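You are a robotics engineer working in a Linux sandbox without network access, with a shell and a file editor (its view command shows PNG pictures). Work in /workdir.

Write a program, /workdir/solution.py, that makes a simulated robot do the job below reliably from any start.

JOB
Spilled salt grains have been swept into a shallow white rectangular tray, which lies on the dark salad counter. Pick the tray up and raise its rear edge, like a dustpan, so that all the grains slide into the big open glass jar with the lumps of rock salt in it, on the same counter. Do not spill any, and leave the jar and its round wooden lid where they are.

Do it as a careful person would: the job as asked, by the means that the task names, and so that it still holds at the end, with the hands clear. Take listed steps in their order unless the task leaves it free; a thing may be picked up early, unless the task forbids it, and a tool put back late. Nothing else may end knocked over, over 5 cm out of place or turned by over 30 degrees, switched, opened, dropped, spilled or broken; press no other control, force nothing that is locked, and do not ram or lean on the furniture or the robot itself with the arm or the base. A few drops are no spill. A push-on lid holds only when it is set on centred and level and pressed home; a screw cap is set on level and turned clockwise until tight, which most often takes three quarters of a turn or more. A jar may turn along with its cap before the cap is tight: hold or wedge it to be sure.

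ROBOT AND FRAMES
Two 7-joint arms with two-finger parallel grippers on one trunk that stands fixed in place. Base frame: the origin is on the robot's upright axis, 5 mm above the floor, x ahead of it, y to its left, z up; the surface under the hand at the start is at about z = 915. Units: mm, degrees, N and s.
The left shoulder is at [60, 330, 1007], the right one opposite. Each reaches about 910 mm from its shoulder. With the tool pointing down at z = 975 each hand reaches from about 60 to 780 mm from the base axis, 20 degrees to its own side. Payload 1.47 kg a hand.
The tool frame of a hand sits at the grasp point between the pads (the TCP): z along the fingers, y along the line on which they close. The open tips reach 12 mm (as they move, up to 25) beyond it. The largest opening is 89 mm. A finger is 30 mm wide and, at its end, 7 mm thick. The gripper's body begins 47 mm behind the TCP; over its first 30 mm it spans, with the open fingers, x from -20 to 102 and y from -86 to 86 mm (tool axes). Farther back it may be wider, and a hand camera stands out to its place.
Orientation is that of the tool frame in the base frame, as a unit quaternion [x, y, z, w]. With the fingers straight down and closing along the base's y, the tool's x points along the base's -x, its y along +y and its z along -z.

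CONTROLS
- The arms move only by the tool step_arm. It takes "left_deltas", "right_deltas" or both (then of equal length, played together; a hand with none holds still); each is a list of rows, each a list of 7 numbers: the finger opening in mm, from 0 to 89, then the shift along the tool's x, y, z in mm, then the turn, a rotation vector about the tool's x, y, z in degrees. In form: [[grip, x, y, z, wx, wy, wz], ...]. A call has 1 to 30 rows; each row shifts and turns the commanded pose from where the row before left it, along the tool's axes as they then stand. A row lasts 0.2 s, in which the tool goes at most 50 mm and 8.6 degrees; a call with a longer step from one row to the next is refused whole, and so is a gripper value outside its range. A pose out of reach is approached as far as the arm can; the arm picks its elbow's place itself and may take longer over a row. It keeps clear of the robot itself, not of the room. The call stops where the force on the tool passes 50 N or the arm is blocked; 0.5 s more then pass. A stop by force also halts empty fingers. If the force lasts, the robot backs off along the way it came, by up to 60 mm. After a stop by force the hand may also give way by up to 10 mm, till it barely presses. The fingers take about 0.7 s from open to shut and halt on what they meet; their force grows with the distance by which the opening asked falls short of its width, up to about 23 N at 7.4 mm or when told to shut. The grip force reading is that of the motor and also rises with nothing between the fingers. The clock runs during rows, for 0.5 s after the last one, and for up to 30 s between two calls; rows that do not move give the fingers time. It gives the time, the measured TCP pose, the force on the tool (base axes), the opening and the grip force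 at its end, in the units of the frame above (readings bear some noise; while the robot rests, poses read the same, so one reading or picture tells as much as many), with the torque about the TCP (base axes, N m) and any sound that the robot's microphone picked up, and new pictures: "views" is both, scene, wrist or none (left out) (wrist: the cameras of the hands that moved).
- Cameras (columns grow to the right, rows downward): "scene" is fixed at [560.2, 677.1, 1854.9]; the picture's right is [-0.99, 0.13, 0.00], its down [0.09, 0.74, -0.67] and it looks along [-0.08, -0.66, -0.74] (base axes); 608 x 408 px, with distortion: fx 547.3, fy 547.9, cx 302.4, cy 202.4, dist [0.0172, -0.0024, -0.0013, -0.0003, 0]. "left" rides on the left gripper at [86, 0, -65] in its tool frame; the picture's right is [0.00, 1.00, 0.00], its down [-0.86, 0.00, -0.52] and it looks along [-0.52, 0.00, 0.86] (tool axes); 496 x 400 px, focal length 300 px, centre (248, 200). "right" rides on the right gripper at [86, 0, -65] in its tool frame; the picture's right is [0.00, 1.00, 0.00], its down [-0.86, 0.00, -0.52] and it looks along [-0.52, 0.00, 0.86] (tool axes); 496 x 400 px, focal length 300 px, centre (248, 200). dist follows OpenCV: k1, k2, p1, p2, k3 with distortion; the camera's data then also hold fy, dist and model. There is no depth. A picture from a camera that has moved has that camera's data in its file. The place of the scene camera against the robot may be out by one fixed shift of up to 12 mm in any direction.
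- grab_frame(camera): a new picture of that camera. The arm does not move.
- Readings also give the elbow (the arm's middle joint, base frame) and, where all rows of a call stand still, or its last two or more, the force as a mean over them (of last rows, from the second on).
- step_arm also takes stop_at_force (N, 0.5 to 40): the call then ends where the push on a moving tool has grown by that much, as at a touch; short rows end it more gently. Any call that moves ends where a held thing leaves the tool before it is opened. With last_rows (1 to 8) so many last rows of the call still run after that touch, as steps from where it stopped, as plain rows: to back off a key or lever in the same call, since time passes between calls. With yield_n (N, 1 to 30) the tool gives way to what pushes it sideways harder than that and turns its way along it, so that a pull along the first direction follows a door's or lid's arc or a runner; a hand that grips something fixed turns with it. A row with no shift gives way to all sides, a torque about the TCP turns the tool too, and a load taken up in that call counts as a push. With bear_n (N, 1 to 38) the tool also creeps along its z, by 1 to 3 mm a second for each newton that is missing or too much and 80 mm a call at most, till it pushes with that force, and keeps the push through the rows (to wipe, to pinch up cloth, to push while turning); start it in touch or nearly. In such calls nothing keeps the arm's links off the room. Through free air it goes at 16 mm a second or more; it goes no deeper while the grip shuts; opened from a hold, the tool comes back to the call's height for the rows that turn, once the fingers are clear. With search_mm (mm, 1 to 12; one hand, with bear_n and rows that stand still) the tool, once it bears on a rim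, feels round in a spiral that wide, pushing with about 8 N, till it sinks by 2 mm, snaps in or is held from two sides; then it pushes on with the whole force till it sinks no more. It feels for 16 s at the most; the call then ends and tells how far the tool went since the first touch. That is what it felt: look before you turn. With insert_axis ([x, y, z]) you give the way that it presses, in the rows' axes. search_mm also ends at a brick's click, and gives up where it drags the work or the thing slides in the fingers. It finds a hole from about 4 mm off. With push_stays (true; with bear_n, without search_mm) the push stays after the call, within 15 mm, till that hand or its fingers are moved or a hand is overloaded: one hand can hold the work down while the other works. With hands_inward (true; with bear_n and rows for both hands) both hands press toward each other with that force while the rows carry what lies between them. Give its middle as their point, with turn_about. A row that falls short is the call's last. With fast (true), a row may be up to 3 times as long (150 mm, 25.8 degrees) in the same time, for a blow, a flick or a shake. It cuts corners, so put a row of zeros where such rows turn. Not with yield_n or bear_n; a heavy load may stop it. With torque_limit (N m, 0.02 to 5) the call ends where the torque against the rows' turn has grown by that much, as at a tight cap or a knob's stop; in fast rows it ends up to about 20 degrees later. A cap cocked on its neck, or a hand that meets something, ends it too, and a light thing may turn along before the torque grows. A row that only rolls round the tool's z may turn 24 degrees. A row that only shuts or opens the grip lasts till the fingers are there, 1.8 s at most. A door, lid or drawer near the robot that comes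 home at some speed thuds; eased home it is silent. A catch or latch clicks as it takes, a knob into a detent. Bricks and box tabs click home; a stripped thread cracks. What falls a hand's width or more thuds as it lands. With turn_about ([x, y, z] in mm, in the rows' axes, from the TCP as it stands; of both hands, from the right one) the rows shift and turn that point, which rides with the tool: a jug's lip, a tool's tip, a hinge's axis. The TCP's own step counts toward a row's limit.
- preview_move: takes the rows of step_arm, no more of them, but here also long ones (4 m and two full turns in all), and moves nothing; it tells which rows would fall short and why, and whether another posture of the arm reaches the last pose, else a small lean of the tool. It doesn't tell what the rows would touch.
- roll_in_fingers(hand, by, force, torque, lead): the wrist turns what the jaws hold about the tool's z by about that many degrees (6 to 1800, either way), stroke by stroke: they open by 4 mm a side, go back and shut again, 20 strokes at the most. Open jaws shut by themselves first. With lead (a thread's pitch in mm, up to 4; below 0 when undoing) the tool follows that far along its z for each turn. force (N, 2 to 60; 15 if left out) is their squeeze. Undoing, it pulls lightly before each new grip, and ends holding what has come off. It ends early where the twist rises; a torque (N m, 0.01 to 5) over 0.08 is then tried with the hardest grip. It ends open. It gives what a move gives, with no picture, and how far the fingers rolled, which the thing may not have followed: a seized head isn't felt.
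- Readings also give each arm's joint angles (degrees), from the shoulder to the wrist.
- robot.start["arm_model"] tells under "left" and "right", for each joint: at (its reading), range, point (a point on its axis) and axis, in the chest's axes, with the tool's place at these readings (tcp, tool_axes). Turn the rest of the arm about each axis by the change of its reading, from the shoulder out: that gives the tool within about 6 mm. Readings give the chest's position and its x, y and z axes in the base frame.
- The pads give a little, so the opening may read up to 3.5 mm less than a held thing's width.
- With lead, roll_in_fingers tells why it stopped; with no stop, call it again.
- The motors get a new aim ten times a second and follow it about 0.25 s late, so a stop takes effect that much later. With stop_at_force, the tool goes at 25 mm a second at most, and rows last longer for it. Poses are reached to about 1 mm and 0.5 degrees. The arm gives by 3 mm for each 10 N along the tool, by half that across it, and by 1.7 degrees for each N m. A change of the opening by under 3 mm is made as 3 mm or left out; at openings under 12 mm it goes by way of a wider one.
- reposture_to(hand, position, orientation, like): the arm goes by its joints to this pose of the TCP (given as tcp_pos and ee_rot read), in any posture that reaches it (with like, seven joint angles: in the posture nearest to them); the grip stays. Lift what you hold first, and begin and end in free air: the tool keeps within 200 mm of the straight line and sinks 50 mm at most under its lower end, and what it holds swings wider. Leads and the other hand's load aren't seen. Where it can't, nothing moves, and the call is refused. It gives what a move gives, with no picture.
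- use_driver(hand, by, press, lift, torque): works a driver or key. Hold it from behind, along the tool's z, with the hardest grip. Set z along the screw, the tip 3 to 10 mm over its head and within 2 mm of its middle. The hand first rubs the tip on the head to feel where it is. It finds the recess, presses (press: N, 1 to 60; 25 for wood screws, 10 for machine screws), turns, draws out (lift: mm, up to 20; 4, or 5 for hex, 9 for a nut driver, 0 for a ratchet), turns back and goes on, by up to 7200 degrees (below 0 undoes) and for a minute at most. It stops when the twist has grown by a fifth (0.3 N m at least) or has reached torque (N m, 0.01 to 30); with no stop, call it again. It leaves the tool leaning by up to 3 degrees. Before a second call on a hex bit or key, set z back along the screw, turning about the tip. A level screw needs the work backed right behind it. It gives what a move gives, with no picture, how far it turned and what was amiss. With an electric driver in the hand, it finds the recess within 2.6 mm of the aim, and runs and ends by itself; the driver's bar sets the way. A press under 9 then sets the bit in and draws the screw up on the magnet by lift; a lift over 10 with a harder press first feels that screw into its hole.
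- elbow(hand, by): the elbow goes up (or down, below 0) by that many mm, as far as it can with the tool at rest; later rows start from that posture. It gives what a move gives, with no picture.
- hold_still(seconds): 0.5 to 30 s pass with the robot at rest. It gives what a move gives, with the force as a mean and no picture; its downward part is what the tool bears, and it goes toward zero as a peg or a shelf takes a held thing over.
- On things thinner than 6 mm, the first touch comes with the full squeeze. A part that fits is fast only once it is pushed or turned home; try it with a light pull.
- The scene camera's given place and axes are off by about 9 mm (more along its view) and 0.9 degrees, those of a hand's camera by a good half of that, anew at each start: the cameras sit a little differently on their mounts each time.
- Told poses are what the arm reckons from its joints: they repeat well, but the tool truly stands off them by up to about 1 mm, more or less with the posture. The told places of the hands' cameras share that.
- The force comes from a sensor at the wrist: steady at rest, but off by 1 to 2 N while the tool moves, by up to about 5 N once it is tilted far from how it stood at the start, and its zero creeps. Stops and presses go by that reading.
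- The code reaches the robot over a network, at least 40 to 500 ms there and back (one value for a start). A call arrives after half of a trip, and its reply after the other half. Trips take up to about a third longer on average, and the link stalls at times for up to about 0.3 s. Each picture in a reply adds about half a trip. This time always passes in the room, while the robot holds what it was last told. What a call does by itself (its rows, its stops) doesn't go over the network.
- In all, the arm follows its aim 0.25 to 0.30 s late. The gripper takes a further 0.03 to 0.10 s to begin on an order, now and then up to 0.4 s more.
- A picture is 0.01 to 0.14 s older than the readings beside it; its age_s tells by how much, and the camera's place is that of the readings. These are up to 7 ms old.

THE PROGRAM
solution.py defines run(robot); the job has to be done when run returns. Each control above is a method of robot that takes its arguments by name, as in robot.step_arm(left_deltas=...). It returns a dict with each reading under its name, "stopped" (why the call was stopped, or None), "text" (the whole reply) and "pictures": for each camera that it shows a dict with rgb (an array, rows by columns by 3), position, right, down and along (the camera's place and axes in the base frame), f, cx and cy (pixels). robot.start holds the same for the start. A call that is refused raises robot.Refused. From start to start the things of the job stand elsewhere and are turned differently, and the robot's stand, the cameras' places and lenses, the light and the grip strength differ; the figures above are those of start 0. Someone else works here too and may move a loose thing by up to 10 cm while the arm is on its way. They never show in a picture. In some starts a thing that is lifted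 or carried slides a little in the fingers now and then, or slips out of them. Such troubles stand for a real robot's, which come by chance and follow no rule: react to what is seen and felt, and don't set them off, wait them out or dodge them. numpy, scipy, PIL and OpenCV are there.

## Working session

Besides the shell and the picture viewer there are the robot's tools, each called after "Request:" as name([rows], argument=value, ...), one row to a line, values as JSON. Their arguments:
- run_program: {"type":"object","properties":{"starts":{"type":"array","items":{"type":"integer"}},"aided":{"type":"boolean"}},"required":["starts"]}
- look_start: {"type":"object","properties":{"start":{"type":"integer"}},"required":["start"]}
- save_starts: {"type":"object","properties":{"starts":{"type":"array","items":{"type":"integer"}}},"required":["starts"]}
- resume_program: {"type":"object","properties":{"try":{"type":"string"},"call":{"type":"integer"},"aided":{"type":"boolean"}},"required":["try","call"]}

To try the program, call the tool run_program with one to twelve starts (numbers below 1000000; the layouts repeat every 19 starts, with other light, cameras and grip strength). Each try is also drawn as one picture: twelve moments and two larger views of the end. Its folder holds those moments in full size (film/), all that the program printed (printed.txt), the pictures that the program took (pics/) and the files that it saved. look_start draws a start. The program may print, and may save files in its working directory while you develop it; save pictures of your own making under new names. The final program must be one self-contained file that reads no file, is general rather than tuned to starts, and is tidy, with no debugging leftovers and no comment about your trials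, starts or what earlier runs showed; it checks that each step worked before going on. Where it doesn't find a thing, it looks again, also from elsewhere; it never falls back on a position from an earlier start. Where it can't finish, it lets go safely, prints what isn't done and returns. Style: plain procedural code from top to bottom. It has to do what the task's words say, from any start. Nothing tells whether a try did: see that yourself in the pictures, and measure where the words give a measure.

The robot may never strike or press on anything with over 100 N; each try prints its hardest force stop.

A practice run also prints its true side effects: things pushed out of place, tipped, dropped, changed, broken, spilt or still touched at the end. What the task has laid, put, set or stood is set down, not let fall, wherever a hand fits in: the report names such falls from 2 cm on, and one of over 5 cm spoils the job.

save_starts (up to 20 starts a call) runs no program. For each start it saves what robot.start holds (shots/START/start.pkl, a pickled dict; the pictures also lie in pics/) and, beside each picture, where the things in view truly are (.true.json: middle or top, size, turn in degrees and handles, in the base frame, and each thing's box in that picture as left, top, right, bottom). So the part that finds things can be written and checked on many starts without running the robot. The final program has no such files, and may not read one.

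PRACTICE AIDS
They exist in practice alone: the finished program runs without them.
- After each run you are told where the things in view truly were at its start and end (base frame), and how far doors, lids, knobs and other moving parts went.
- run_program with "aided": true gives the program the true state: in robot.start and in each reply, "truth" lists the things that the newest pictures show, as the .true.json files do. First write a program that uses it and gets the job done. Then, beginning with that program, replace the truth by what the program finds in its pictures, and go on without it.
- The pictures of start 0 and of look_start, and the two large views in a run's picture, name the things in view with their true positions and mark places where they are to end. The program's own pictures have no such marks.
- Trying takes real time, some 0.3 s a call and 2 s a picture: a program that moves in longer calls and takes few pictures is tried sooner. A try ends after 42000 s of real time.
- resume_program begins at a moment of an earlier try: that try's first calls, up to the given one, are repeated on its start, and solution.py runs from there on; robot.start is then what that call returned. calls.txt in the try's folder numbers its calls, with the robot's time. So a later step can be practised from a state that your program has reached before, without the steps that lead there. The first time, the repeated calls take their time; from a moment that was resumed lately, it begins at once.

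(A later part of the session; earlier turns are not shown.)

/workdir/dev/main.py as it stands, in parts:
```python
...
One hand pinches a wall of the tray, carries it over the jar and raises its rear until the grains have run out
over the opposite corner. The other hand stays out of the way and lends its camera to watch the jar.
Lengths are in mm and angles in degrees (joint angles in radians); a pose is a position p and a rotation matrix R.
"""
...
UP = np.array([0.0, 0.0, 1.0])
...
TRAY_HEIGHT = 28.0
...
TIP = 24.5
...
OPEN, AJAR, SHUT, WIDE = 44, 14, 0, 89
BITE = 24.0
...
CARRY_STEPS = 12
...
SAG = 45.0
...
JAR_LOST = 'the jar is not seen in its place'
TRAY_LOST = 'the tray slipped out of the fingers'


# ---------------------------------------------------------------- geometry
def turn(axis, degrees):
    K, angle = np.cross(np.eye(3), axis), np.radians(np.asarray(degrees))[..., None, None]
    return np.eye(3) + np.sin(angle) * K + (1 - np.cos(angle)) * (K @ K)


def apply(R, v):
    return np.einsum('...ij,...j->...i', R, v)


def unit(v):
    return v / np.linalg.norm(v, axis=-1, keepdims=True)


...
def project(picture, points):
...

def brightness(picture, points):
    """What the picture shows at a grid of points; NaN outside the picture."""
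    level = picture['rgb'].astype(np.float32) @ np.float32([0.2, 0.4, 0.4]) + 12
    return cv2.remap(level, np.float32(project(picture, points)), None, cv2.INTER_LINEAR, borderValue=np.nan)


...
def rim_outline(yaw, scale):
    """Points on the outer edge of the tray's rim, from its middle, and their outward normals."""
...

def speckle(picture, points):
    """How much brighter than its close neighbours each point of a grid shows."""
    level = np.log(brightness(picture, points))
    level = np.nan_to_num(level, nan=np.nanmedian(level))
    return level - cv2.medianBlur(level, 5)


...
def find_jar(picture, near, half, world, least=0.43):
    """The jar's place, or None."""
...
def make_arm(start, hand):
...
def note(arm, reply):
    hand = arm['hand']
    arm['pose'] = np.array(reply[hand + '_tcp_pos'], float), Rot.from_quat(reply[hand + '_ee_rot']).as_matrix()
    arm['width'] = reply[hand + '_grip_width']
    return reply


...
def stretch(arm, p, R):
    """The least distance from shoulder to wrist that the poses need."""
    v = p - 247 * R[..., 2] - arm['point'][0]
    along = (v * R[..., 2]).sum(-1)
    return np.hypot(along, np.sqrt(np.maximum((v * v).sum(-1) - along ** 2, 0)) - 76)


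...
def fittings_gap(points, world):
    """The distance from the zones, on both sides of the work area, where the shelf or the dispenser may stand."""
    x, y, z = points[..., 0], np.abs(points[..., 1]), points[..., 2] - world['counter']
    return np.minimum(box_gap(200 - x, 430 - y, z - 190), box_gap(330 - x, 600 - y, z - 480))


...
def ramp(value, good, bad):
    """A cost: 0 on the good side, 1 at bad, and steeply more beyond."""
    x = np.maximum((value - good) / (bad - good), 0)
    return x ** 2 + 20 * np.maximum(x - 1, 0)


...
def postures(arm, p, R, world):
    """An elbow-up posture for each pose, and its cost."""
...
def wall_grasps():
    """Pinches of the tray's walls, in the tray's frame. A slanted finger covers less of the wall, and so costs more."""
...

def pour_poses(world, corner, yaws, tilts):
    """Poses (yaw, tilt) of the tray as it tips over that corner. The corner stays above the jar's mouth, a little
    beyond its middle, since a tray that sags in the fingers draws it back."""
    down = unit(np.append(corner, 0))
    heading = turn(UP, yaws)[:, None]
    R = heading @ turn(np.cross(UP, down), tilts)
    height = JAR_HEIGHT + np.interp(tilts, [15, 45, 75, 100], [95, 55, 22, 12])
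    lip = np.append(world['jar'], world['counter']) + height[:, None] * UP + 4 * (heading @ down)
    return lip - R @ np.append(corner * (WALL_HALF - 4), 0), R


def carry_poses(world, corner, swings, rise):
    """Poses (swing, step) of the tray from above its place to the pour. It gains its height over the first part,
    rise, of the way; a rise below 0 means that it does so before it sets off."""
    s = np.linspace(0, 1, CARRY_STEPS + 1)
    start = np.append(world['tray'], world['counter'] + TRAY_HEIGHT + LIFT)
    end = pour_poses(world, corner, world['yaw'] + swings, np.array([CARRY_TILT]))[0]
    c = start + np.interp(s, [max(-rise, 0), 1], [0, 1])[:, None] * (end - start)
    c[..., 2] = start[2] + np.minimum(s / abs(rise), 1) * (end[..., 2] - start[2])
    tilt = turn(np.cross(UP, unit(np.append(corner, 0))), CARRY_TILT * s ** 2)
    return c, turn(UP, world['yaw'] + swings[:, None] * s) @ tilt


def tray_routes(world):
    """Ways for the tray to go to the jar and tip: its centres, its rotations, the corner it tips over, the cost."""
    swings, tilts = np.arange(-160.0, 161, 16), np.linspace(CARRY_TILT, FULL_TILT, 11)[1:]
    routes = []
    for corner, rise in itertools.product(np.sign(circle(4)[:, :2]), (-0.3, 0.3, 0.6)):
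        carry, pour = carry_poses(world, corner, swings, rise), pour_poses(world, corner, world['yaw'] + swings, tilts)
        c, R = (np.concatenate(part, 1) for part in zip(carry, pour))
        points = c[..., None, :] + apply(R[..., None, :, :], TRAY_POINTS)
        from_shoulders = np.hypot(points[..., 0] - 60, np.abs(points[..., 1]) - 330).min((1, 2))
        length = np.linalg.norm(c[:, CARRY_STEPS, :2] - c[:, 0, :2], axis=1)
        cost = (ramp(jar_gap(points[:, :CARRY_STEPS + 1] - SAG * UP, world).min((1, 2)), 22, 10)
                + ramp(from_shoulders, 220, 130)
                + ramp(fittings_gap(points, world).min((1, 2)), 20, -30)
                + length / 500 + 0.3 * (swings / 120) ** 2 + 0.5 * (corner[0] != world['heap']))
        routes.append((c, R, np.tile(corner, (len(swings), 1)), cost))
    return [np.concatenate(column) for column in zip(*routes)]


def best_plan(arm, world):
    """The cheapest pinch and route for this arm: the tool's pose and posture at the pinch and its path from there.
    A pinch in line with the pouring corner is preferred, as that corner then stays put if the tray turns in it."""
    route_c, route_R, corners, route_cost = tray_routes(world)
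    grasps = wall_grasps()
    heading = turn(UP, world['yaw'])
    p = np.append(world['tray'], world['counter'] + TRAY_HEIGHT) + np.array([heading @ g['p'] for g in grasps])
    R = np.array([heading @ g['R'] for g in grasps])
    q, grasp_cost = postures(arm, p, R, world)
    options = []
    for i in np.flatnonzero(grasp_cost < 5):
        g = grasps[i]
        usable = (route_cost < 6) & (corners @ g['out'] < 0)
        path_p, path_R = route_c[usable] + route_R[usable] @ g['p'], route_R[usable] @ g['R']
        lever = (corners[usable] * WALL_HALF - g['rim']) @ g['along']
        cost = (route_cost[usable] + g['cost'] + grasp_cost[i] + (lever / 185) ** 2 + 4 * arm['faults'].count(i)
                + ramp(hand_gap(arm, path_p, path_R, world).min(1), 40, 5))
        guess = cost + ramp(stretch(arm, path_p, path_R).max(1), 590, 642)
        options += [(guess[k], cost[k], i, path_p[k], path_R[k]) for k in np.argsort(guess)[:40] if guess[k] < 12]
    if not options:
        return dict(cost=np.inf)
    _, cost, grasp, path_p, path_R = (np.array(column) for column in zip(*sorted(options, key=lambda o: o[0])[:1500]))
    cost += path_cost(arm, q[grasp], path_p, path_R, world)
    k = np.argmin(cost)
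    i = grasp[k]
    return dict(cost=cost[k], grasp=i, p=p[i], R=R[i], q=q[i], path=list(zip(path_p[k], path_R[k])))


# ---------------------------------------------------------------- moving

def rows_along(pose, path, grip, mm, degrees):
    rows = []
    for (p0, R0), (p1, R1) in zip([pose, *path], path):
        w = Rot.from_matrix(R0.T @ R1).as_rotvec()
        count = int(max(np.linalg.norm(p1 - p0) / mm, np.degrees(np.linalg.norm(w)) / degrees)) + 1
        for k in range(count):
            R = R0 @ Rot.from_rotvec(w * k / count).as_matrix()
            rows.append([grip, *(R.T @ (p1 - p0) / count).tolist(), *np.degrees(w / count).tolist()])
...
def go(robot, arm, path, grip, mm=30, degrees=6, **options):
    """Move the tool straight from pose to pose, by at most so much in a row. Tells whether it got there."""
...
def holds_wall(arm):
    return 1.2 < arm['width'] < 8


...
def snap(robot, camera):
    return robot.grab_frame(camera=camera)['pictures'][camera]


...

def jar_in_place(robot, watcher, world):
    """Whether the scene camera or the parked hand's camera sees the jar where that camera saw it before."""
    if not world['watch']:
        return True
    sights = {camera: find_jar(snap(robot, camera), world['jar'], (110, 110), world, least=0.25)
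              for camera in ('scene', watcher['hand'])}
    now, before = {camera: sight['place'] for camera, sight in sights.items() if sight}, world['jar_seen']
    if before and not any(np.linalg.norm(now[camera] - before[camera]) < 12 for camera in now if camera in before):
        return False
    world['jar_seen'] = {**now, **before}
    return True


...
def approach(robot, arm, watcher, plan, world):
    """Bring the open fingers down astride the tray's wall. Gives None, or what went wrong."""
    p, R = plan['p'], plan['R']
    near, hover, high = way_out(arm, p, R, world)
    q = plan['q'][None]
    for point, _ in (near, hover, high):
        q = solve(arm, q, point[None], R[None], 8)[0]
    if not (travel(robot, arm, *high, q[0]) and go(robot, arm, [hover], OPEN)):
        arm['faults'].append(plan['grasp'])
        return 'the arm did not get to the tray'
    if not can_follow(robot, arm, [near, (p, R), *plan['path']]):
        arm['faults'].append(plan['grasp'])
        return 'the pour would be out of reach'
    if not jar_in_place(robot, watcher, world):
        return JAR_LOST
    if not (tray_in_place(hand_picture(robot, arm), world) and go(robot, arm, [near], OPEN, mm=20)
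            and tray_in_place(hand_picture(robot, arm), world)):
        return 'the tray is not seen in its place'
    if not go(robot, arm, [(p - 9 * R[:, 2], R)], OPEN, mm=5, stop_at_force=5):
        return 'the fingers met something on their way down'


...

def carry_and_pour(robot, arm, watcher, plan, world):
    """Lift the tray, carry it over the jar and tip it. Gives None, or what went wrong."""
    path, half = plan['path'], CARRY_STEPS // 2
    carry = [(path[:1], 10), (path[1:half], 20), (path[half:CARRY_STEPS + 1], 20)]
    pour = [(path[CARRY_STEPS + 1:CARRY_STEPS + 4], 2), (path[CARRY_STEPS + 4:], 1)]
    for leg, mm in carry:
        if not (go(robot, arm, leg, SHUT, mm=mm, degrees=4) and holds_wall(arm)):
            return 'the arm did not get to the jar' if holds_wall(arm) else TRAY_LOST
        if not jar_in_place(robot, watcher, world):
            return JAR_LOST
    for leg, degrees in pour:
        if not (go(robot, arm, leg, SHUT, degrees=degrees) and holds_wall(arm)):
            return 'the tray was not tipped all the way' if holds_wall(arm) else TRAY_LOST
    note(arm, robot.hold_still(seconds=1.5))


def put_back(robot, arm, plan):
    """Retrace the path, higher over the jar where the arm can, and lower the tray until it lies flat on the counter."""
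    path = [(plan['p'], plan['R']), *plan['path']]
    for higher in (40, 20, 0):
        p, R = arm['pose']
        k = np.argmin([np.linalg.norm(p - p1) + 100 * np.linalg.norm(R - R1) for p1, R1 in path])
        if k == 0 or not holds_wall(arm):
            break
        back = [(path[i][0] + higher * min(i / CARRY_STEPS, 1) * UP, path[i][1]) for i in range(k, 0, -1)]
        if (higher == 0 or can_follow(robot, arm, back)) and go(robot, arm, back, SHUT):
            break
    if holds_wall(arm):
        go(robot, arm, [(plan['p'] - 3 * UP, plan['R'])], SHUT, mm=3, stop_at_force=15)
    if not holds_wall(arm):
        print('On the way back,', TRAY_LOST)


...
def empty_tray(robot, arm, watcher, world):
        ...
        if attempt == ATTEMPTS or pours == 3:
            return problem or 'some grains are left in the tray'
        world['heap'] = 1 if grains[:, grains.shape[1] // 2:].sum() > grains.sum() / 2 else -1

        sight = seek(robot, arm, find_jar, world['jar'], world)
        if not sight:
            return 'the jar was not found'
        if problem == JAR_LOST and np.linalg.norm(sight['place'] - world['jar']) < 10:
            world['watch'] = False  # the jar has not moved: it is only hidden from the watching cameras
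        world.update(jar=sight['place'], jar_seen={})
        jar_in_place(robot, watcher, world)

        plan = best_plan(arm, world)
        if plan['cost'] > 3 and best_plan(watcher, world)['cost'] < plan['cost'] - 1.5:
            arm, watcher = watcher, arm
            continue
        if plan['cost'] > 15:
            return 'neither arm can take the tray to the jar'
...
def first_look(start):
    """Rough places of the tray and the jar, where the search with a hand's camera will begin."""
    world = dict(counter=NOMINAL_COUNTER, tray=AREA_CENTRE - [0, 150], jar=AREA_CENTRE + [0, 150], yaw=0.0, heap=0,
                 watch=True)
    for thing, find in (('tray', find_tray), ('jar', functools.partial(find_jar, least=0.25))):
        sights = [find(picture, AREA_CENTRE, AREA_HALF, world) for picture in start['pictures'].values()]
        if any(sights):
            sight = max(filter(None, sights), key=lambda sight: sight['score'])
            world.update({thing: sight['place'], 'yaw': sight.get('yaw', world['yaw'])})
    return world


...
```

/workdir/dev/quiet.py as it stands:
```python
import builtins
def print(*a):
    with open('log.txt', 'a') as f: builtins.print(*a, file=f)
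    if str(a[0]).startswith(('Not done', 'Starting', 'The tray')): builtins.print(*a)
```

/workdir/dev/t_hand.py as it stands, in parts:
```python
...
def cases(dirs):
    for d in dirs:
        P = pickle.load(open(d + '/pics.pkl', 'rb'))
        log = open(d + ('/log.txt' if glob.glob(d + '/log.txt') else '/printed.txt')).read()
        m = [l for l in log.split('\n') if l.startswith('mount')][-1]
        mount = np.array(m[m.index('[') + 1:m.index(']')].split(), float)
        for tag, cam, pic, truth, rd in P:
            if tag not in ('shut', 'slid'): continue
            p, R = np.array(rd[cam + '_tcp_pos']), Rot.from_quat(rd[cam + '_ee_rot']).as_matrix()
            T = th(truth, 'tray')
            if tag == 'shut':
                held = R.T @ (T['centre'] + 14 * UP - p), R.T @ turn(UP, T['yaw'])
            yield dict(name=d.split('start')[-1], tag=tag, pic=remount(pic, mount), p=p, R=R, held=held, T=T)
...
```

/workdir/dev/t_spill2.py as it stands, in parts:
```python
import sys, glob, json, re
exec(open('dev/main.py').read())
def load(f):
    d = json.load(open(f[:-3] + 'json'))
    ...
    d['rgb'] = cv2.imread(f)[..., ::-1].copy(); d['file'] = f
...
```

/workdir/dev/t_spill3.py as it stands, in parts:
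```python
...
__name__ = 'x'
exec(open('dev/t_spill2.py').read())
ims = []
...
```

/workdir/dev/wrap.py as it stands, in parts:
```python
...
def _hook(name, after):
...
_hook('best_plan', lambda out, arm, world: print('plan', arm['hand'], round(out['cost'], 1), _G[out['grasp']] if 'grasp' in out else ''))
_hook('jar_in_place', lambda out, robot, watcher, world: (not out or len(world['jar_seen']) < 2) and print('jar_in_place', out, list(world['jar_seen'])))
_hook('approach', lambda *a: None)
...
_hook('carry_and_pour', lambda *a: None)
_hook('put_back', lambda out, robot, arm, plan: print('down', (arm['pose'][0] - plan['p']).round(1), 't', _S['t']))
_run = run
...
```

View /workdir/dev/v.png

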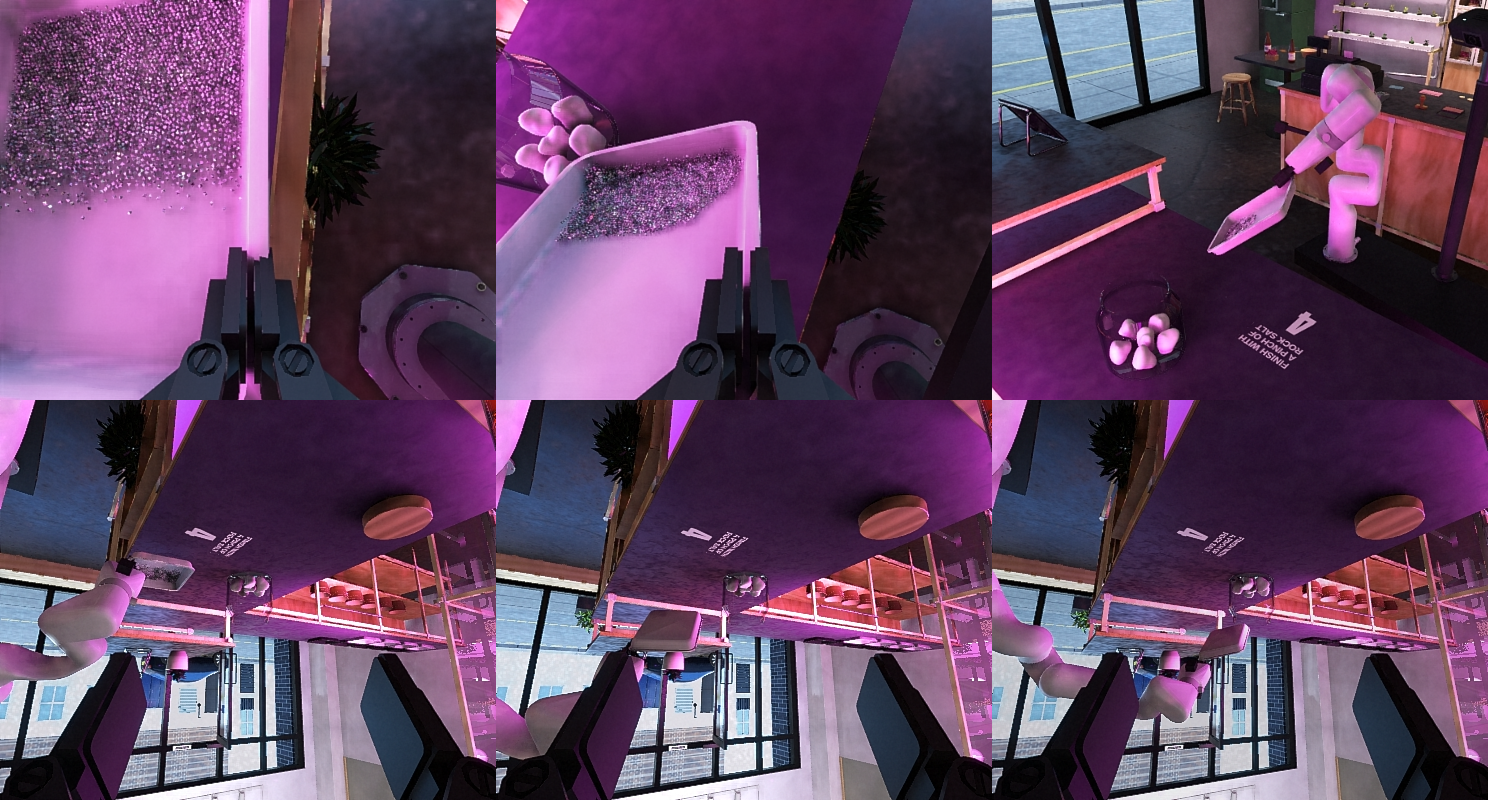

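```bash
cd /workdir && nproc && cat > dev/t_rand.py <<'EOF'
import pickle, sys, os, time
os.environ['OMP_NUM_THREADS'] = os.environ['OPENBLAS_NUM_THREADS'] = '1'
exec(open(sys.argv[1]).read())
from multiprocessing import Pool
st = pickle.load(open('shots/0/start.pkl', 'rb'))
def layout(k):
    if k == 0: return dict(counter=926., tray=np.array([512., -215]), yaw=103., jar=np.array([913., -218]), heap=-1)
    rng = np.random.default_rng(k)
    while True:
        t, j = rng.uniform([430, -330], [880, 360]), rng.uniform([380, -250], [920, 250])
        if 255 < np.linalg.norm(t - j) < 560 and np.linalg.norm(t) < 890:
            return dict(counter=rng.uniform(910, 930), tray=t, yaw=rng.uniform(-180, 180), jar=j, heap=-1)
def f(k):
    w = layout(k); t0 = time.process_time()
    return [best_plan(make_arm(st, h), w)['cost'] for h in ('left', 'right')] + [time.process_time() - t0]
if __name__ == '__main__':
    n = int(sys.argv[2])
    with Pool(os.cpu_count()) as pool: C = np.array(pool.map(f, range(n)))
    c = C[:, :2].min(1)
    print('over 5/8/15:', (c > 5).sum(), (c > 8).sum(), (c > 15).sum(), 'of', n, 'time %.1f max %.1f' % (C[:, 2].mean(), C[:, 2].max()))
    for k in np.flatnonzero(c > 8)[:25]:
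        w = layout(k); print(k, w['tray'].round(), round(w['yaw']), w['jar'].round(), C[k, :2].round(1))
EOF
time python3 dev/t_rand.py dev/main.py 200
```

```text
2
over 5/8/15: 24 20 19 of 200 time 0.6 max 1.2
0 [ 512. -215.] 103 [ 913. -218.] [inf inf]
4 [624. 214.] 154 [911. -65.] [ inf 41.6]
28 [813. 281.] -61 [ 793. -234.] [inf inf]
34 [664. 335.] -116 [872.  89.] [inf inf]
50 [ 611. -146.] -135 [913. -51.] [ inf 31.2]
56 [ 757. -318.] -95 [910. 112.] [inf inf]
61 [625. 358.] 67 [919. 224.] [inf inf]
63 [682. 355.] -118 [486.   3.] [inf inf]
79 [ 480. -301.] 122 [ 895. -222.] [inf 9.2]
105 [717. 354.] -106 [432.   3.] [inf inf]
106 [ 467. -327.] -129 [757. -37.] [inf inf]
119 [860. 175.] -171 [ 822. -178.] [ inf 90.3]
143 [616. 344.] 138 [653.  77.] [inf inf]
174 [844. 244.] 14 [878. -44.] [inf inf]
176 [ 839. -228.] -50 [883. 185.] [inf inf]
177 [ 799. -214.] 50 [806. 204.] [inf inf]
182 [730. 343.] 123 [ 424. -118.] [inf inf]
186 [705. 328.] 137 [519.   5.] [inf inf]
190 [ 669. -273.] 140 [915.  77.] [inf inf]
191 [702. 347.] -141 [761.  79.] [inf inf]
real	1m1.241s
user	1m58.861s
sys	0m0.977s
```

```bash
cd /workdir && cat > dev/t_why.py <<'EOF'
import sys
sys.argv = ['x', 'dev/main.py']; __name__ = 'x'
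exec(open('dev/t_rand.py').read())
G = list(itertools.product(('+x','-x','+y','-y'), (-0.5, 0, 0.5), (-40, -28, -15, 0, 15, 28, 40), (1, -1)))
Ws = [(k, layout(k)) for k in (0, 4, 28, 34, 50, 56, 119, 174, 177, 190)] + [('L9', dict(layout(0), jar=np.array([876., -233])))]
for k, world in Ws:
    for h in ('left', 'right'):
        arm = make_arm(st, h)
        route_c, route_R, corners, route_cost = tray_routes(world)
        grasps = wall_grasps(); heading = turn(UP, world['yaw'])
        p = np.append(world['tray'], world['counter'] + TRAY_HEIGHT) + np.array([heading @ g['p'] for g in grasps])
        R = np.array([heading @ g['R'] for g in grasps])
        q, gc = postures(arm, p, R, world)
        best = (1e9,)
        for i in np.flatnonzero(gc < 5):
            g = grasps[i]; u = (route_cost < 6) & (corners @ g['out'] < 0)
            if not u.any(): continue
            s = stretch(arm, route_c[u] + route_R[u] @ g['p'], route_R[u] @ g['R'])
            j = s.max(1).argmin()
            if s[j].max() < best[0]: best = (round(s[j].max()), G[i], 'swing', (np.flatnonzero(u)[j] % 21 - 10) * 16, s[j][[0, 6, 12, 15, 18, 22]].round())
        if best[0] < 730 or not (route_cost < 6).any(): print(k, h, (gc < 5).sum(), (route_cost < 6).sum(), *best)
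EOF
python3 dev/t_why.py
```

```text
0 right 125 227 626 ('+x', 0.5, 40, -1) swing 48 [280. 439. 626. 622. 614. 599.]
4 left 66 224 700 ('+x', 0.5, 40, -1) swing -48 [387. 530. 700. 673. 644. 619.]
4 right 41 224 654 ('-x', -0.5, -40, 1) swing -96 [624. 592. 654. 641. 625. 606.]
28 left 30 252 673 ('-x', 0.5, 40, -1) swing -16 [452. 570. 673. 665. 654. 641.]
34 left 44 0 1000000000.0
34 right 2 0 1000000000.0
50 left 64 191 684 ('+x', -0.5, -40, 1) swing -32 [480. 576. 683. 681. 675. 664.]
50 right 92 191 652 ('-x', 0.5, 40, -1) swing 112 [626. 565. 652. 640. 626. 610.]
56 left 1 239 661 ('-x', 0.5, 40, -1) swing 48 [644. 642. 638. 644. 643. 633.]
56 right 38 239 708 ('-x', 0.5, 40, -1) swing 80 [487. 548. 708. 694. 677. 661.]
119 left 33 211 673 ('+x', -0.5, -40, 1) swing 0 [573. 646. 673. 659. 641. 623.]
119 right 1 211 650 ('+y', -0.5, -40, 1) swing -64 [645. 626. 609. 625. 630. 615.]
174 left 39 183 680 ('-x', 0, -40, 1) swing 0 [548. 636. 679. 676. 669. 659.]
177 right 44 231 671 ('-x', -0.5, -40, 1) swing 32 [455. 578. 671. 649. 625. 605.]
190 left 26 232 683 ('+x', 0, -40, 1) swing 64 [660. 672. 679. 671. 659. 645.]
190 right 66 232 704 ('+x', 0.5, 40, -1) swing 16 [327. 513. 704. 676. 647. 623.]
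L9 right 125 213 595 ('+x', 0.5, 40, -1) swing 48 [280. 432. 594. 591. 583. 567.]
```

```bash
cd /workdir && cat > dev/turnfit.py <<'EOF'
def edge_fit(picture, points, tangents):
    """How well each outline (outline, point, xyz) lies on edges of the picture, given a few pixels of play."""
    level = np.log(picture['rgb'].astype(np.float32) @ np.float32([0.2, 0.4, 0.4]) + 12)
    down, right = np.gradient(cv2.GaussianBlur(level, (0, 0), SIG))
    edges = (right + 1j * down) ** 2
    edges = np.pad(edges / (np.abs(edges) + EPS ** 2), 1)
    pixels = project(picture, points)
    across = -(unit(project(picture, points + tangents) - pixels + 1e-9) @ [1, -1j]) ** 2
    best = np.zeros(len(points))
    play = np.arange(-PLAY, PLAY + 0.001, 0.003) * picture['f']
    for shift in itertools.product(play, play):
        u, v = np.moveaxis(np.clip(pixels + shift + 1.5, 0, np.array(edges.shape[::-1]) - 1).astype(int), -1, 0)
        best = np.maximum(best, (edges[v, u] * across).real.mean(1))
    return best
EOF
cat > dev/t_turn.py <<'EOF'
import pickle, sys, glob, json, os, time
__name__ = 'x'
exec(open('dev/t_spill2.py').read())
exec(open('dev/turnfit.py').read())
def th(tr, n): return [t for t in tr if n in t['name']][0]
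if not os.path.exists('dev/turn.pkl'):
    C = []
    for d in sorted(glob.glob('runs/00[9]_*') + glob.glob('runs/010_*') + glob.glob('runs/01[78]_*')):
        P = pickle.load(open(d + '/pics.pkl', 'rb')); held = None
        for k, (tag, cam, pic, truth, rd) in enumerate(P):
            if tag == 'shut':
                hand = cam; T = th(truth, 'tray'); leg = 0
                p, R = np.array(rd[cam + '_tcp_pos']), Rot.from_quat(rd[cam + '_ee_rot']).as_matrix()
                held = R.T @ (T['centre'] + 14 * UP - p), R.T @ turn(UP, T['yaw']); c0 = R.T @ (T['centre'] - p)
            if tag == 'jar_in_place' and cam == 'scene' and held and 1.2 < rd[hand + '_grip_width'] < 8:
                p, R = np.array(rd[hand + '_tcp_pos']), Rot.from_quat(rd[hand + '_ee_rot']).as_matrix(); leg += 1
                C.append(dict(name=d[5:].replace('_start', '/') + '.%d' % leg, pics=[pic, P[k + 1][2]], p=p, R=R, held=held, slide=np.linalg.norm(R.T @ (th(truth, 'tray')['centre'] - p) - c0)))
    p, R = np.array([409.5, -168.8, 1017.4]), Rot.from_quat([0.703, -0.615, 0.332, 0.129]).as_matrix()
    held = R.T @ (np.array([507, -219, 1015.]) - p), R.T @ turn(UP, 102.)
    L = lambda *n: [load('runs/019_start1909/pics/%s.png' % x) for x in n]
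    C.append(dict(name='1909.1', pics=L('043_scene', '044_left'), p=p, R=R, held=held, slide=0))
    C.append(dict(name='1909.2', pics=L('046_scene', '047_left'), p=np.array([465.9, -215.3, 1234.6]), R=Rot.from_quat([0.775, -0.515, 0.351, 0.108]).as_matrix(), held=held, slide=50))
    pickle.dump(C, open('dev/turn.pkl', 'wb'))
C = pickle.load(open('dev/turn.pkl', 'rb'))
angles = np.arange(-60, 61, 2.0)
def scores(c):
    rim, normals = rim_outline(0, 1)
    pivot = np.array([0, 0, TIP - BITE / 2])
    Rs = (c['R'] @ turn([0, 1, 0], angles))[:, None]
    pts = c['p'] + c['R'] @ pivot + apply(Rs, c['held'][0] + rim @ c['held'][1].T - pivot)
    tan = apply(Rs, np.cross(UP, normals) @ c['held'][1].T)
    return np.array([edge_fit(pic, pts, tan) for pic in c['pics']])
print(len(C))
for SIG, EPS, PLAY in ((1.0, 0.03, 0.036), (1.4, 0.02, 0.036), (0.8, 0.05, 0.036)):
    t0 = time.time(); S = np.array([scores(c) for c in C]); t = (time.time() - t0) / len(C)
    print('sig', SIG, 'eps', EPS, 'play', PLAY, 't %.2f' % t)
    for name, s in (('scene', S[:, 0]), ('watch', S[:, 1]), ('both', S.sum(1))):
        a = angles[s.argmax(1)]; m = s[:, np.abs(angles) > 18].max(1) - s[:, np.abs(angles) <= 18].max(1)
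        print('  ', name, 'over 6/10/18:', (abs(a) > 6).sum(), (abs(a) > 10).sum(), (abs(a) > 18).sum(), 'margin pct', np.percentile(m, [10, 50, 90]).round(2), [(C[k]['name'], int(a[k]), round(float(m[k]), 2), round(C[k]['slide'])) for k in np.flatnonzero(abs(a) > 18)] if name == 'both' else '')
EOF
python3 dev/t_turn.py
```

```text
104
sig 1.0 eps 0.03 play 0.036 t 0.17
   scene over 6/10/18: 5 1 1 margin pct [-0.46 -0.3  -0.11] 
   watch over 6/10/18: 39 29 20 margin pct [-0.35 -0.15  0.08] 
   both over 6/10/18: 6 2 2 margin pct [-0.71 -0.46 -0.19] [('009/34.3', -24, 0.08, 1), ('1909.2', -40, 0.59, 50)]
sig 1.4 eps 0.02 play 0.036 t 0.17
   scene over 6/10/18: 8 3 2 margin pct [-0.41 -0.26 -0.08] 
   watch over 6/10/18: 47 36 23 margin pct [-0.33 -0.11  0.09] 
   both over 6/10/18: 10 5 4 margin pct [-0.65 -0.39 -0.13] [('009/28.3', -20, 0.01, 1), ('009/34.3', -24, 0.1, 1), ('018/77.2', -20, 0.11, 1), ('1909.2', -40, 0.56, 50)]
sig 0.8 eps 0.05 play 0.036 t 0.18
   scene over 6/10/18: 5 1 1 margin pct [-0.48 -0.32 -0.14] 
   watch over 6/10/18: 35 26 18 margin pct [-0.35 -0.16  0.05] 
   both over 6/10/18: 6 2 2 margin pct [-0.74 -0.49 -0.25] [('009/34.3', -24, 0.03, 1), ('1909.2', -40, 0.59, 50)]
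```

```bash
cd /workdir && cp dev/main.py dev/main_v4.py && python3 - <<'EOF'
s = open('dev/main.py').read()
def rep(a, b):
    global s
    assert s.count(a) == 1, (s.count(a), a)
    s = s.replace(a, b)

rep("to watch the jar.\n", "to watch the jar and the tray.\n")
rep("""TRAY_LOST = 'the tray slipped out of the fingers'
""", """TRAY_LOST = 'the tray slipped out of the fingers'
TRAY_TURNED = 'the tray has turned in the fingers'
""")
rep('''def brightness(picture, points):
    """What the picture shows at a grid of points; NaN outside the picture."""
    level = picture['rgb'].astype(np.float32) @ np.float32([0.2, 0.4, 0.4]) + 12
    return cv2.remap(level, np.float32(project(picture, points)), None, cv2.INTER_LINEAR, borderValue=np.nan)
''', '''def grey(picture):
    return picture['rgb'].astype(np.float32) @ np.float32([0.2, 0.4, 0.4]) + 12


def brightness(picture, points):
    """What the picture shows at a grid of points; NaN outside the picture."""
    return cv2.remap(grey(picture), np.float32(project(picture, points)), None, cv2.INTER_LINEAR, borderValue=np.nan)
''')
rep('''def speckle(picture, points):''', '''def edge_fit(picture, points, tangents):
    """How well each outline (outline, point, xyz) lies on the picture's edges, with play for the camera's error.
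    Directions in the picture are squared complex numbers, so that an edge counts whichever side is the brighter."""
    down, right = np.gradient(cv2.GaussianBlur(np.log(grey(picture)), (0, 0), 0.8))
    edges = (right + 1j * down) ** 2
    edges = np.pad(edges / (np.abs(edges) + 0.0025), 1)
    pixels = project(picture, points)
    across = -(unit(project(picture, points + tangents) - pixels + 1e-9) @ [1, -1j]) ** 2
    best = np.zeros(len(points))
    for shift in itertools.product(np.linspace(-0.036, 0.036, 25) * picture['f'], repeat=2):
        u, v = np.moveaxis(np.clip(pixels + shift + 1.5, 0, np.array(edges.shape[::-1]) - 1).astype(int), -1, 0)
        best = np.maximum(best, (edges[v, u] * across).real.mean(1))
    return best


def sign_of_turning(pictures, pose, plan, world):
    """By how much the pictures fit a tray that has turned far in the fingers better than one that sits as taken."""
    p, R = pose
    rim, normals = rim_outline(world['yaw'], 1)
    pads = np.array([0, 0, TIP - BITE / 2])
    taken = (np.append(world['tray'], world['counter'] + TRAY_HEIGHT) + rim - plan['p']) @ plan['R'] - pads
    turns = np.vstack([turn(axis, np.arange(-60, 61, 2)) for axis in np.eye(3)[:2]])[:, None]
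    turned, tangents = apply(turns, taken), apply(turns, np.cross(UP, normals) @ plan['R'])
    fit = sum(edge_fit(picture, p + (pads + turned) @ R.T, tangents @ R.T) for picture in pictures.values())
    far = np.linalg.norm(turned - taken, axis=2).max(1) > SAG + 10
    return fit[far].max() - fit[~far].max()


def speckle(picture, points):''')
i, j = s.index('def jar_in_place'), s.index("    now, before = {camera")
s = s[:i] + '''def watch(robot, watcher):
    return {camera: snap(robot, camera) for camera in ('scene', watcher['hand'])}


def jar_in_place(pictures, world):
    """Whether one of the watching cameras sees the jar where that camera saw it before."""
    if world['jar_hidden']:
        return True
    sights = {camera: find_jar(pictures[camera], world['jar'], (110, 110), world, least=0.25) for camera in pictures}
''' + s[j:]
rep("""    if not jar_in_place(robot, watcher, world):
        return JAR_LOST
    if not (tray_in""", """    if not jar_in_place(watch(robot, watcher), world):
        return JAR_LOST
    if not (tray_in""")
i, j = s.index('def carry_and_pour'), s.index('def put_back')
s = s[:i] + '''def carry_and_pour(robot, arm, watcher, plan, world):
    """Lift the tray, carry it over the jar and tip it, with checks on the way. Gives None, or what went wrong."""
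    path, half, over, tipped = plan['path'], CARRY_STEPS // 2, CARRY_STEPS + 1, CARRY_STEPS + 4
    legs = [(path[:1], 10, 4), (path[1:half], 20, 4), (path[half:over], 20, 4), (path[over:tipped], 30, 2)]
    for leg, mm, degrees in legs:
        if not (go(robot, arm, leg, SHUT, mm, degrees) and holds_wall(arm)):
            return 'the arm did not get to the jar' if holds_wall(arm) else TRAY_LOST
        pictures = watch(robot, watcher)
        if world['regrasps'] < 3 and sign_of_turning(pictures, arm['pose'], plan, world) > 0.15:
            world['regrasps'] += 1
            return TRAY_TURNED
        if not jar_in_place(pictures, world):
            return JAR_LOST
    if not (go(robot, arm, path[tipped:], SHUT, degrees=1) and holds_wall(arm)):
        return 'the tray was not tipped all the way' if holds_wall(arm) else TRAY_LOST
    note(arm, robot.hold_still(seconds=1.5))


''' + s[j:]
rep("def put_back(robot, arm, plan):", "def put_back(robot, arm, plan, mm):")
rep("and go(robot, arm, back, SHUT):", "and go(robot, arm, back, SHUT, mm):")
rep("put_back(robot, arm, plan)\n", "put_back(robot, arm, plan, mm=10 if problem else 30)\n")
rep("""            world['watch'] = False  # the jar has not moved: it is only hidden from the watching cameras
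""", """            world['jar_hidden'] = True
""")
rep("""        jar_in_place(robot, watcher, world)

""", """        jar_in_place(watch(robot, watcher), world)

""")
rep("watch=True)", "jar_hidden=False, regrasps=0)")

# far jars
rep('''def pour_poses(world, corner, yaws, tilts):
    """Poses (yaw, tilt) of the tray as it tips over that corner. The corner stays above the jar's mouth, a little
    beyond its middle, since a tray that sags in the fingers draws it back."""
''', '''def pour_poses(world, aim, corner, yaws, tilts):
    """Poses (yaw, tilt) of the tray as it tips over that corner. The corner stays above the jar's mouth, and is off
    its middle by aim when the grains run out."""
''')
rep("""    lip = np.append(world['jar'], world['counter']) + height[:, None] * UP + 4 * (heading @ down)
""", """    aside = np.interp(tilts, [15, 75], [2, 1])[:, None] * aim
    lip = np.append(world['jar'], world['counter']) + height[:, None] * UP + aside
""")
rep("""    down = unit(np.append(corner, 0))
    heading = turn(UP, yaws)[:, None]
    R = heading @ turn(np.cross(UP, down), tilts)
""", """    R = turn(UP, yaws)[:, None] @ turn(np.cross(UP, unit(np.append(corner, 0))), tilts)
""")
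rep("def carry_poses(world, corner, swings, rise):", "def carry_poses(world, aim, corner, swings, rise):")
rep("end = pour_poses(world, corner,", "end = pour_poses(world, aim, corner,")
rep("def tray_routes(world):", "def tray_routes(world, aim):")
rep("""        carry, pour = carry_poses(world, corner, swings, rise), pour_poses(world, corner, world['yaw'] + swings, tilts)
""", """        carry = carry_poses(world, aim, corner, swings, rise)
        pour = pour_poses(world, aim, corner, world['yaw'] + swings, tilts)
""")
rep("""        length = np.linalg.norm(c[:, CARRY""", """        from_fittings = fittings_gap(points, world).min(2)
        length = np.linalg.norm(c[:, CARRY""")
rep("+ ramp(fittings_gap(points, world).min((1, 2)), 20, -30)", "+ ramp(from_fittings.min(1) - np.minimum(from_fittings[:, 0] + 15, 0), 20, -30)")
rep('''def best_plan(arm, world):
''', '''def plan_pour(arm, world, aim):
''')
rep("= tray_routes(world)", "= tray_routes(world, aim)")
rep("""    return dict(cost=cost[k], grasp=i, p=p[i], R=R[i], q=q[i], path=list(zip(path_p[k], path_R[k])))
""", '''    return dict(cost=cost[k], grasp=i, p=p[i], R=R[i], q=q[i], path=list(zip(path_p[k], path_R[k])))


def best_plan(arm, world):
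    """A plan that aims at the middle of the jar's mouth or, if that is hard to reach, at its near side."""
    plan = plan_pour(arm, world, np.zeros(3))
    if plan['cost'] > 5:
        near = plan_pour(arm, world, 25 * unit(np.append(arm['point'][0, :2] - world['jar'], 0)))
        if near['cost'] < plan['cost'] - 1.5:
            return dict(near, cost=near['cost'] + 1.5)
    return plan
''')
open('dev/main.py', 'w').write(s)

w = open('dev/wrap.py').read()
w = w.replace("_hook('jar_in_place', lambda out, robot, watcher, world:", "_hook('watch', lambda *a: None)\n_hook('sign_of_turning', lambda out, *a: print('turning %.2f' % out))\n_hook('find_spill', lambda out, *a: print('spill', out.sum()))\n_hook('jar_in_place', lambda out, pictures, world:")
w = w.replace("lambda out, robot, arm, plan: print('down'", "lambda out, robot, arm, plan: print('down'")
open('dev/wrap.py', 'w').write(w)
EOF
awk 'length > 120' dev/main.py; python3 dev/t_rand.py dev/main.py 200
```

```text
over 5/8/15: 9 4 2 of 200 time 0.7 max 1.8
56 [ 757. -318.] -95 [910. 112.] [9.4 inf]
79 [ 480. -301.] 122 [ 895. -222.] [inf 8.3]
174 [844. 244.] 14 [878. -44.] [18.7  inf]
176 [ 839. -228.] -50 [883. 185.] [inf inf]
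```

```bash
cd /workdir && sed -i "s/'The tray'/'On the way'/" dev/quiet.py && cat dev/main.py dev/wrap.py dev/quiet.py > solution.py
```

```text
(no output)
```

Request:
run_program(starts=[1909,88,89,90,91,92,93,94], aided=true)

```text
start 1909: the program ran to its end; ended at 138 s after 69 calls; force stops 0; side effects: none; picture: runs/023_start1909/film.png
truly, at the start (base frame, mm): shallow salad tray middle [508.0, -219.0, 940.0], turned 103.0 degrees; big salt jar middle [876.0, -233.0, 1013.0], turned 59.0 degrees
truly, at the end (base frame, mm): shallow salad tray middle [510.0, -219.0, 940.0], turned 102.0 degrees; big salt jar middle [876.0, -233.0, 1013.0], turned 59.0 degrees; rock salt lump middle [827.0, -253.0, 959.0], turned 159.0 degrees; rock salt lump middle [842.0, -193.0, 959.0], turned 109.0 degrees

start 88: the program ran to its end; ended at 123 s after 63 calls; force stops 0; side effects: none; picture: runs/023_start88/film.png
truly, at the start (base frame, mm): shallow salad tray middle [706.0, -34.0, 937.0], turned -101.0 degrees; big salt jar middle [443.0, 164.0, 1010.0], turned 176.0 degrees; rock salt lump middle [390.0, 168.0, 956.0], turned 176.0 degrees; rock salt lump middle [423.0, 115.0, 956.0], turned -134.0 degrees; rock salt lump middle [432.0, 215.0, 956.0], turned 16.0 degrees; rock salt lump middle [444.0, 165.0, 956.0], turned 66.0 degrees; rock salt lump middle [483.0, 129.0, 956.0], turned -84.0 degrees; rock salt lump middle [488.0, 191.0, 956.0], turned -34.0 degrees
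truly, at the end (base frame, mm): shallow salad tray middle [706.0, -34.0, 937.0], turned -101.0 degrees; big salt jar middle [443.0, 164.0, 1010.0], turned 176.0 degrees; rock salt lump middle [483.0, 129.0, 956.0], turned -84.0 degrees; rock salt lump middle [488.0, 191.0, 956.0], turned -34.0 degrees; rock salt lump middle [423.0, 115.0, 956.0], turned -134.0 degrees; rock salt lump middle [444.0, 165.0, 956.0], turned 66.0 degrees; rock salt lump middle [432.0, 215.0, 956.0], turned 16.0 degrees; rock salt lump middle [390.0, 168.0, 956.0], turned 176.0 degrees

start 89: the program ran to its end; ended at 155 s after 91 calls; force stops 0; side effects: none; picture: runs/023_start89/film.png
truly, at the start (base frame, mm): shallow salad tray middle [822.0, 63.0, 943.0], turned 94.0 degrees; big salt jar middle [562.0, -67.0, 1016.0], turned -105.0 degrees; rock salt lump middle [510.0, -68.0, 962.0], turned 95.0 degrees
truly, at the end (base frame, mm): shallow salad tray middle [813.0, 52.0, 943.0], turned 95.0 degrees; big salt jar middle [562.0, -67.0, 1016.0], turned -105.0 degrees; rock salt lump middle [603.0, -35.0, 962.0], turned -5.0 degrees; rock salt lump middle [544.0, -18.0, 962.0], turned 45.0 degrees; rock salt lump middle [606.0, -96.0, 962.0], turned -55.0 degrees; rock salt lump middle [561.0, -66.0, 962.0], turned 145.0 degrees; rock salt lump middle [510.0, -68.0, 962.0], turned 95.0 degrees; rock salt lump middle [548.0, -118.0, 962.0], turned -105.0 degrees
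Starting over: the tray slipped out of the fingers
On the way back, the tray slipped out of the fingers

start 90: the program ran to its end; ended at 145 s after 90 calls; force stops 0; side effects: none; picture: runs/023_start90/film.png
truly, at the start (base frame, mm): shallow salad tray middle [770.0, -209.0, 930.0], turned -89.0 degrees; big salt jar middle [550.0, 122.0, 1004.0], turned -109.0 degrees; rock salt lump middle [498.0, 124.0, 949.0], turned 91.0 degrees
truly, at the end (base frame, mm): shallow salad tray middle [773.0, -209.0, 930.0], turned -90.0 degrees; big salt jar middle [550.0, 122.0, 1004.0], turned -109.0 degrees; potted succulent middle [545.0, 796.0, 1194.0], turned 85.0 degrees; rock salt lump middle [592.0, 90.0, 949.0], turned -59.0 degrees; rock salt lump middle [533.0, 72.0, 949.0], turned -109.0 degrees
Starting over: the tray slipped out of the fingers

start 91: the program ran to its end; ended at 266 s after 164 calls; force stops 0; side effects: none; picture: runs/023_start91/film.png
truly, at the start (base frame, mm): shallow salad tray middle [562.0, 12.0, 939.0], turned 3.0 degrees; big salt jar middle [877.0, -41.0, 1012.0], turned 115.0 degrees
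truly, at the end (base frame, mm): shallow salad tray middle [572.0, 6.0, 939.0], turned -1.0 degrees; big salt jar middle [877.0, -41.0, 1012.0], turned 115.0 degrees; iced tea dispenser clasp middle [550.0, 728.0, 1260.0], turned to 0.0 degrees (shut 0.0, open 100.0); rock salt lump middle [824.0, -48.0, 958.0], turned 165.0 degrees; iced tea dispenser lid middle [626.0, 737.0, 1272.0], turned to -0.0 degrees (shut 0.0, open 125.0); rock salt lump middle [854.0, 7.0, 958.0], turned 115.0 degrees; iced tea dispenser tap middle [479.0, 721.0, 1040.0], turned to 0.0 degrees (shut 0.0, open 90.0); rock salt lump middle [866.0, -93.0, 958.0], turned -145.0 degrees; rock salt lump middle [878.0, -41.0, 958.0], turned 5.0 degrees
truly, parts that move: iced tea dispenser clasp turns from 0 (shut) to 100 (open) degrees: 0 at the start, 0 to 0 on the way, 0 at the end; iced tea dispenser lid turns from 0 (shut) to 125 (open) degrees: -0 at the start, -0 to -0 on the way, -0 at the end; iced tea dispenser tap turns from 0 (shut) to 90 (open) degrees: 0 at the start, 0 to 0 on the way, 0 at the end
Starting over: the tray has turned in the fingers
Starting over: the tray slipped out of the fingers
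Starting over: the tray slipped out of the fingers

start 92: the program ran to its end; ended at 119 s after 68 calls; force stops 0; side effects: none; picture: runs/023_start92/film.png
truly, at the start (base frame, mm): shallow salad tray middle [472.0, 198.0, 931.0], turned -92.0 degrees; big salt jar middle [897.0, -146.0, 1005.0], turned -133.0 degrees
truly, at the end (base frame, mm): shallow salad tray middle [467.0, 200.0, 931.0], turned -91.0 degrees; big salt jar middle [897.0, -146.0, 1005.0], turned -133.0 degrees; iced tea dispenser clasp middle [579.0, 762.0, 1252.0], turned to 0.0 degrees (shut 0.0, open 100.0); iced tea dispenser lid middle [655.0, 757.0, 1264.0], turned to -0.0 degrees (shut 0.0, open 125.0); iced tea dispenser tap middle [507.0, 767.0, 1033.0], turned to 0.0 degrees (shut 0.0, open 90.0)
truly, parts that move: iced tea dispenser clasp turns from 0 (shut) to 100 (open) degrees: 0 at the start, 0 to 0 on the way, 0 at the end; iced tea dispenser lid turns from 0 (shut) to 125 (open) degrees: -0 at the start, -0 to -0 on the way, -0 at the end; iced tea dispenser tap turns from 0 (shut) to 90 (open) degrees: 0 at the start, 0 to 0 on the way, 0 at the end

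start 93: the program ran to its end; ended at 135 s after 63 calls; force stops 0; side effects: none; picture: runs/023_start93/film.png
truly, at the start (base frame, mm): shallow salad tray middle [486.0, -300.0, 941.0], turned 16.0 degrees; big salt jar middle [907.0, -196.0, 1015.0], turned -80.0 degrees
truly, at the end (base frame, mm): shallow salad tray middle [489.0, -299.0, 941.0], turned 16.0 degrees; big salt jar middle [907.0, -196.0, 1015.0], turned -80.0 degrees

start 94: the program ran to its end; ended at 197 s after 105 calls; force stops 0; side effects: none; picture: runs/023_start94/film.png
truly, at the start (base frame, mm): shallow salad tray middle [475.0, 21.0, 941.0], turned -30.0 degrees; big salt jar middle [774.0, 60.0, 1015.0], turned 17.0 degrees
truly, at the end (base frame, mm): shallow salad tray middle [477.0, 22.0, 941.0], turned -29.0 degrees; big salt jar middle [774.0, 60.0, 1015.0], turned 17.0 degrees; rock salt lump middle [724.0, 78.0, 960.0], turned 117.0 degrees; rock salt lump middle [742.0, 19.0, 960.0], turned 167.0 degrees; rock salt lump middle [774.0, 59.0, 960.0], turned -93.0 degrees; rock salt lump middle [775.0, 113.0, 960.0], turned 67.0 degrees; rock salt lump middle [803.0, 17.0, 960.0], turned -143.0 degrees
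Starting over: the jar is not seen in its place
```

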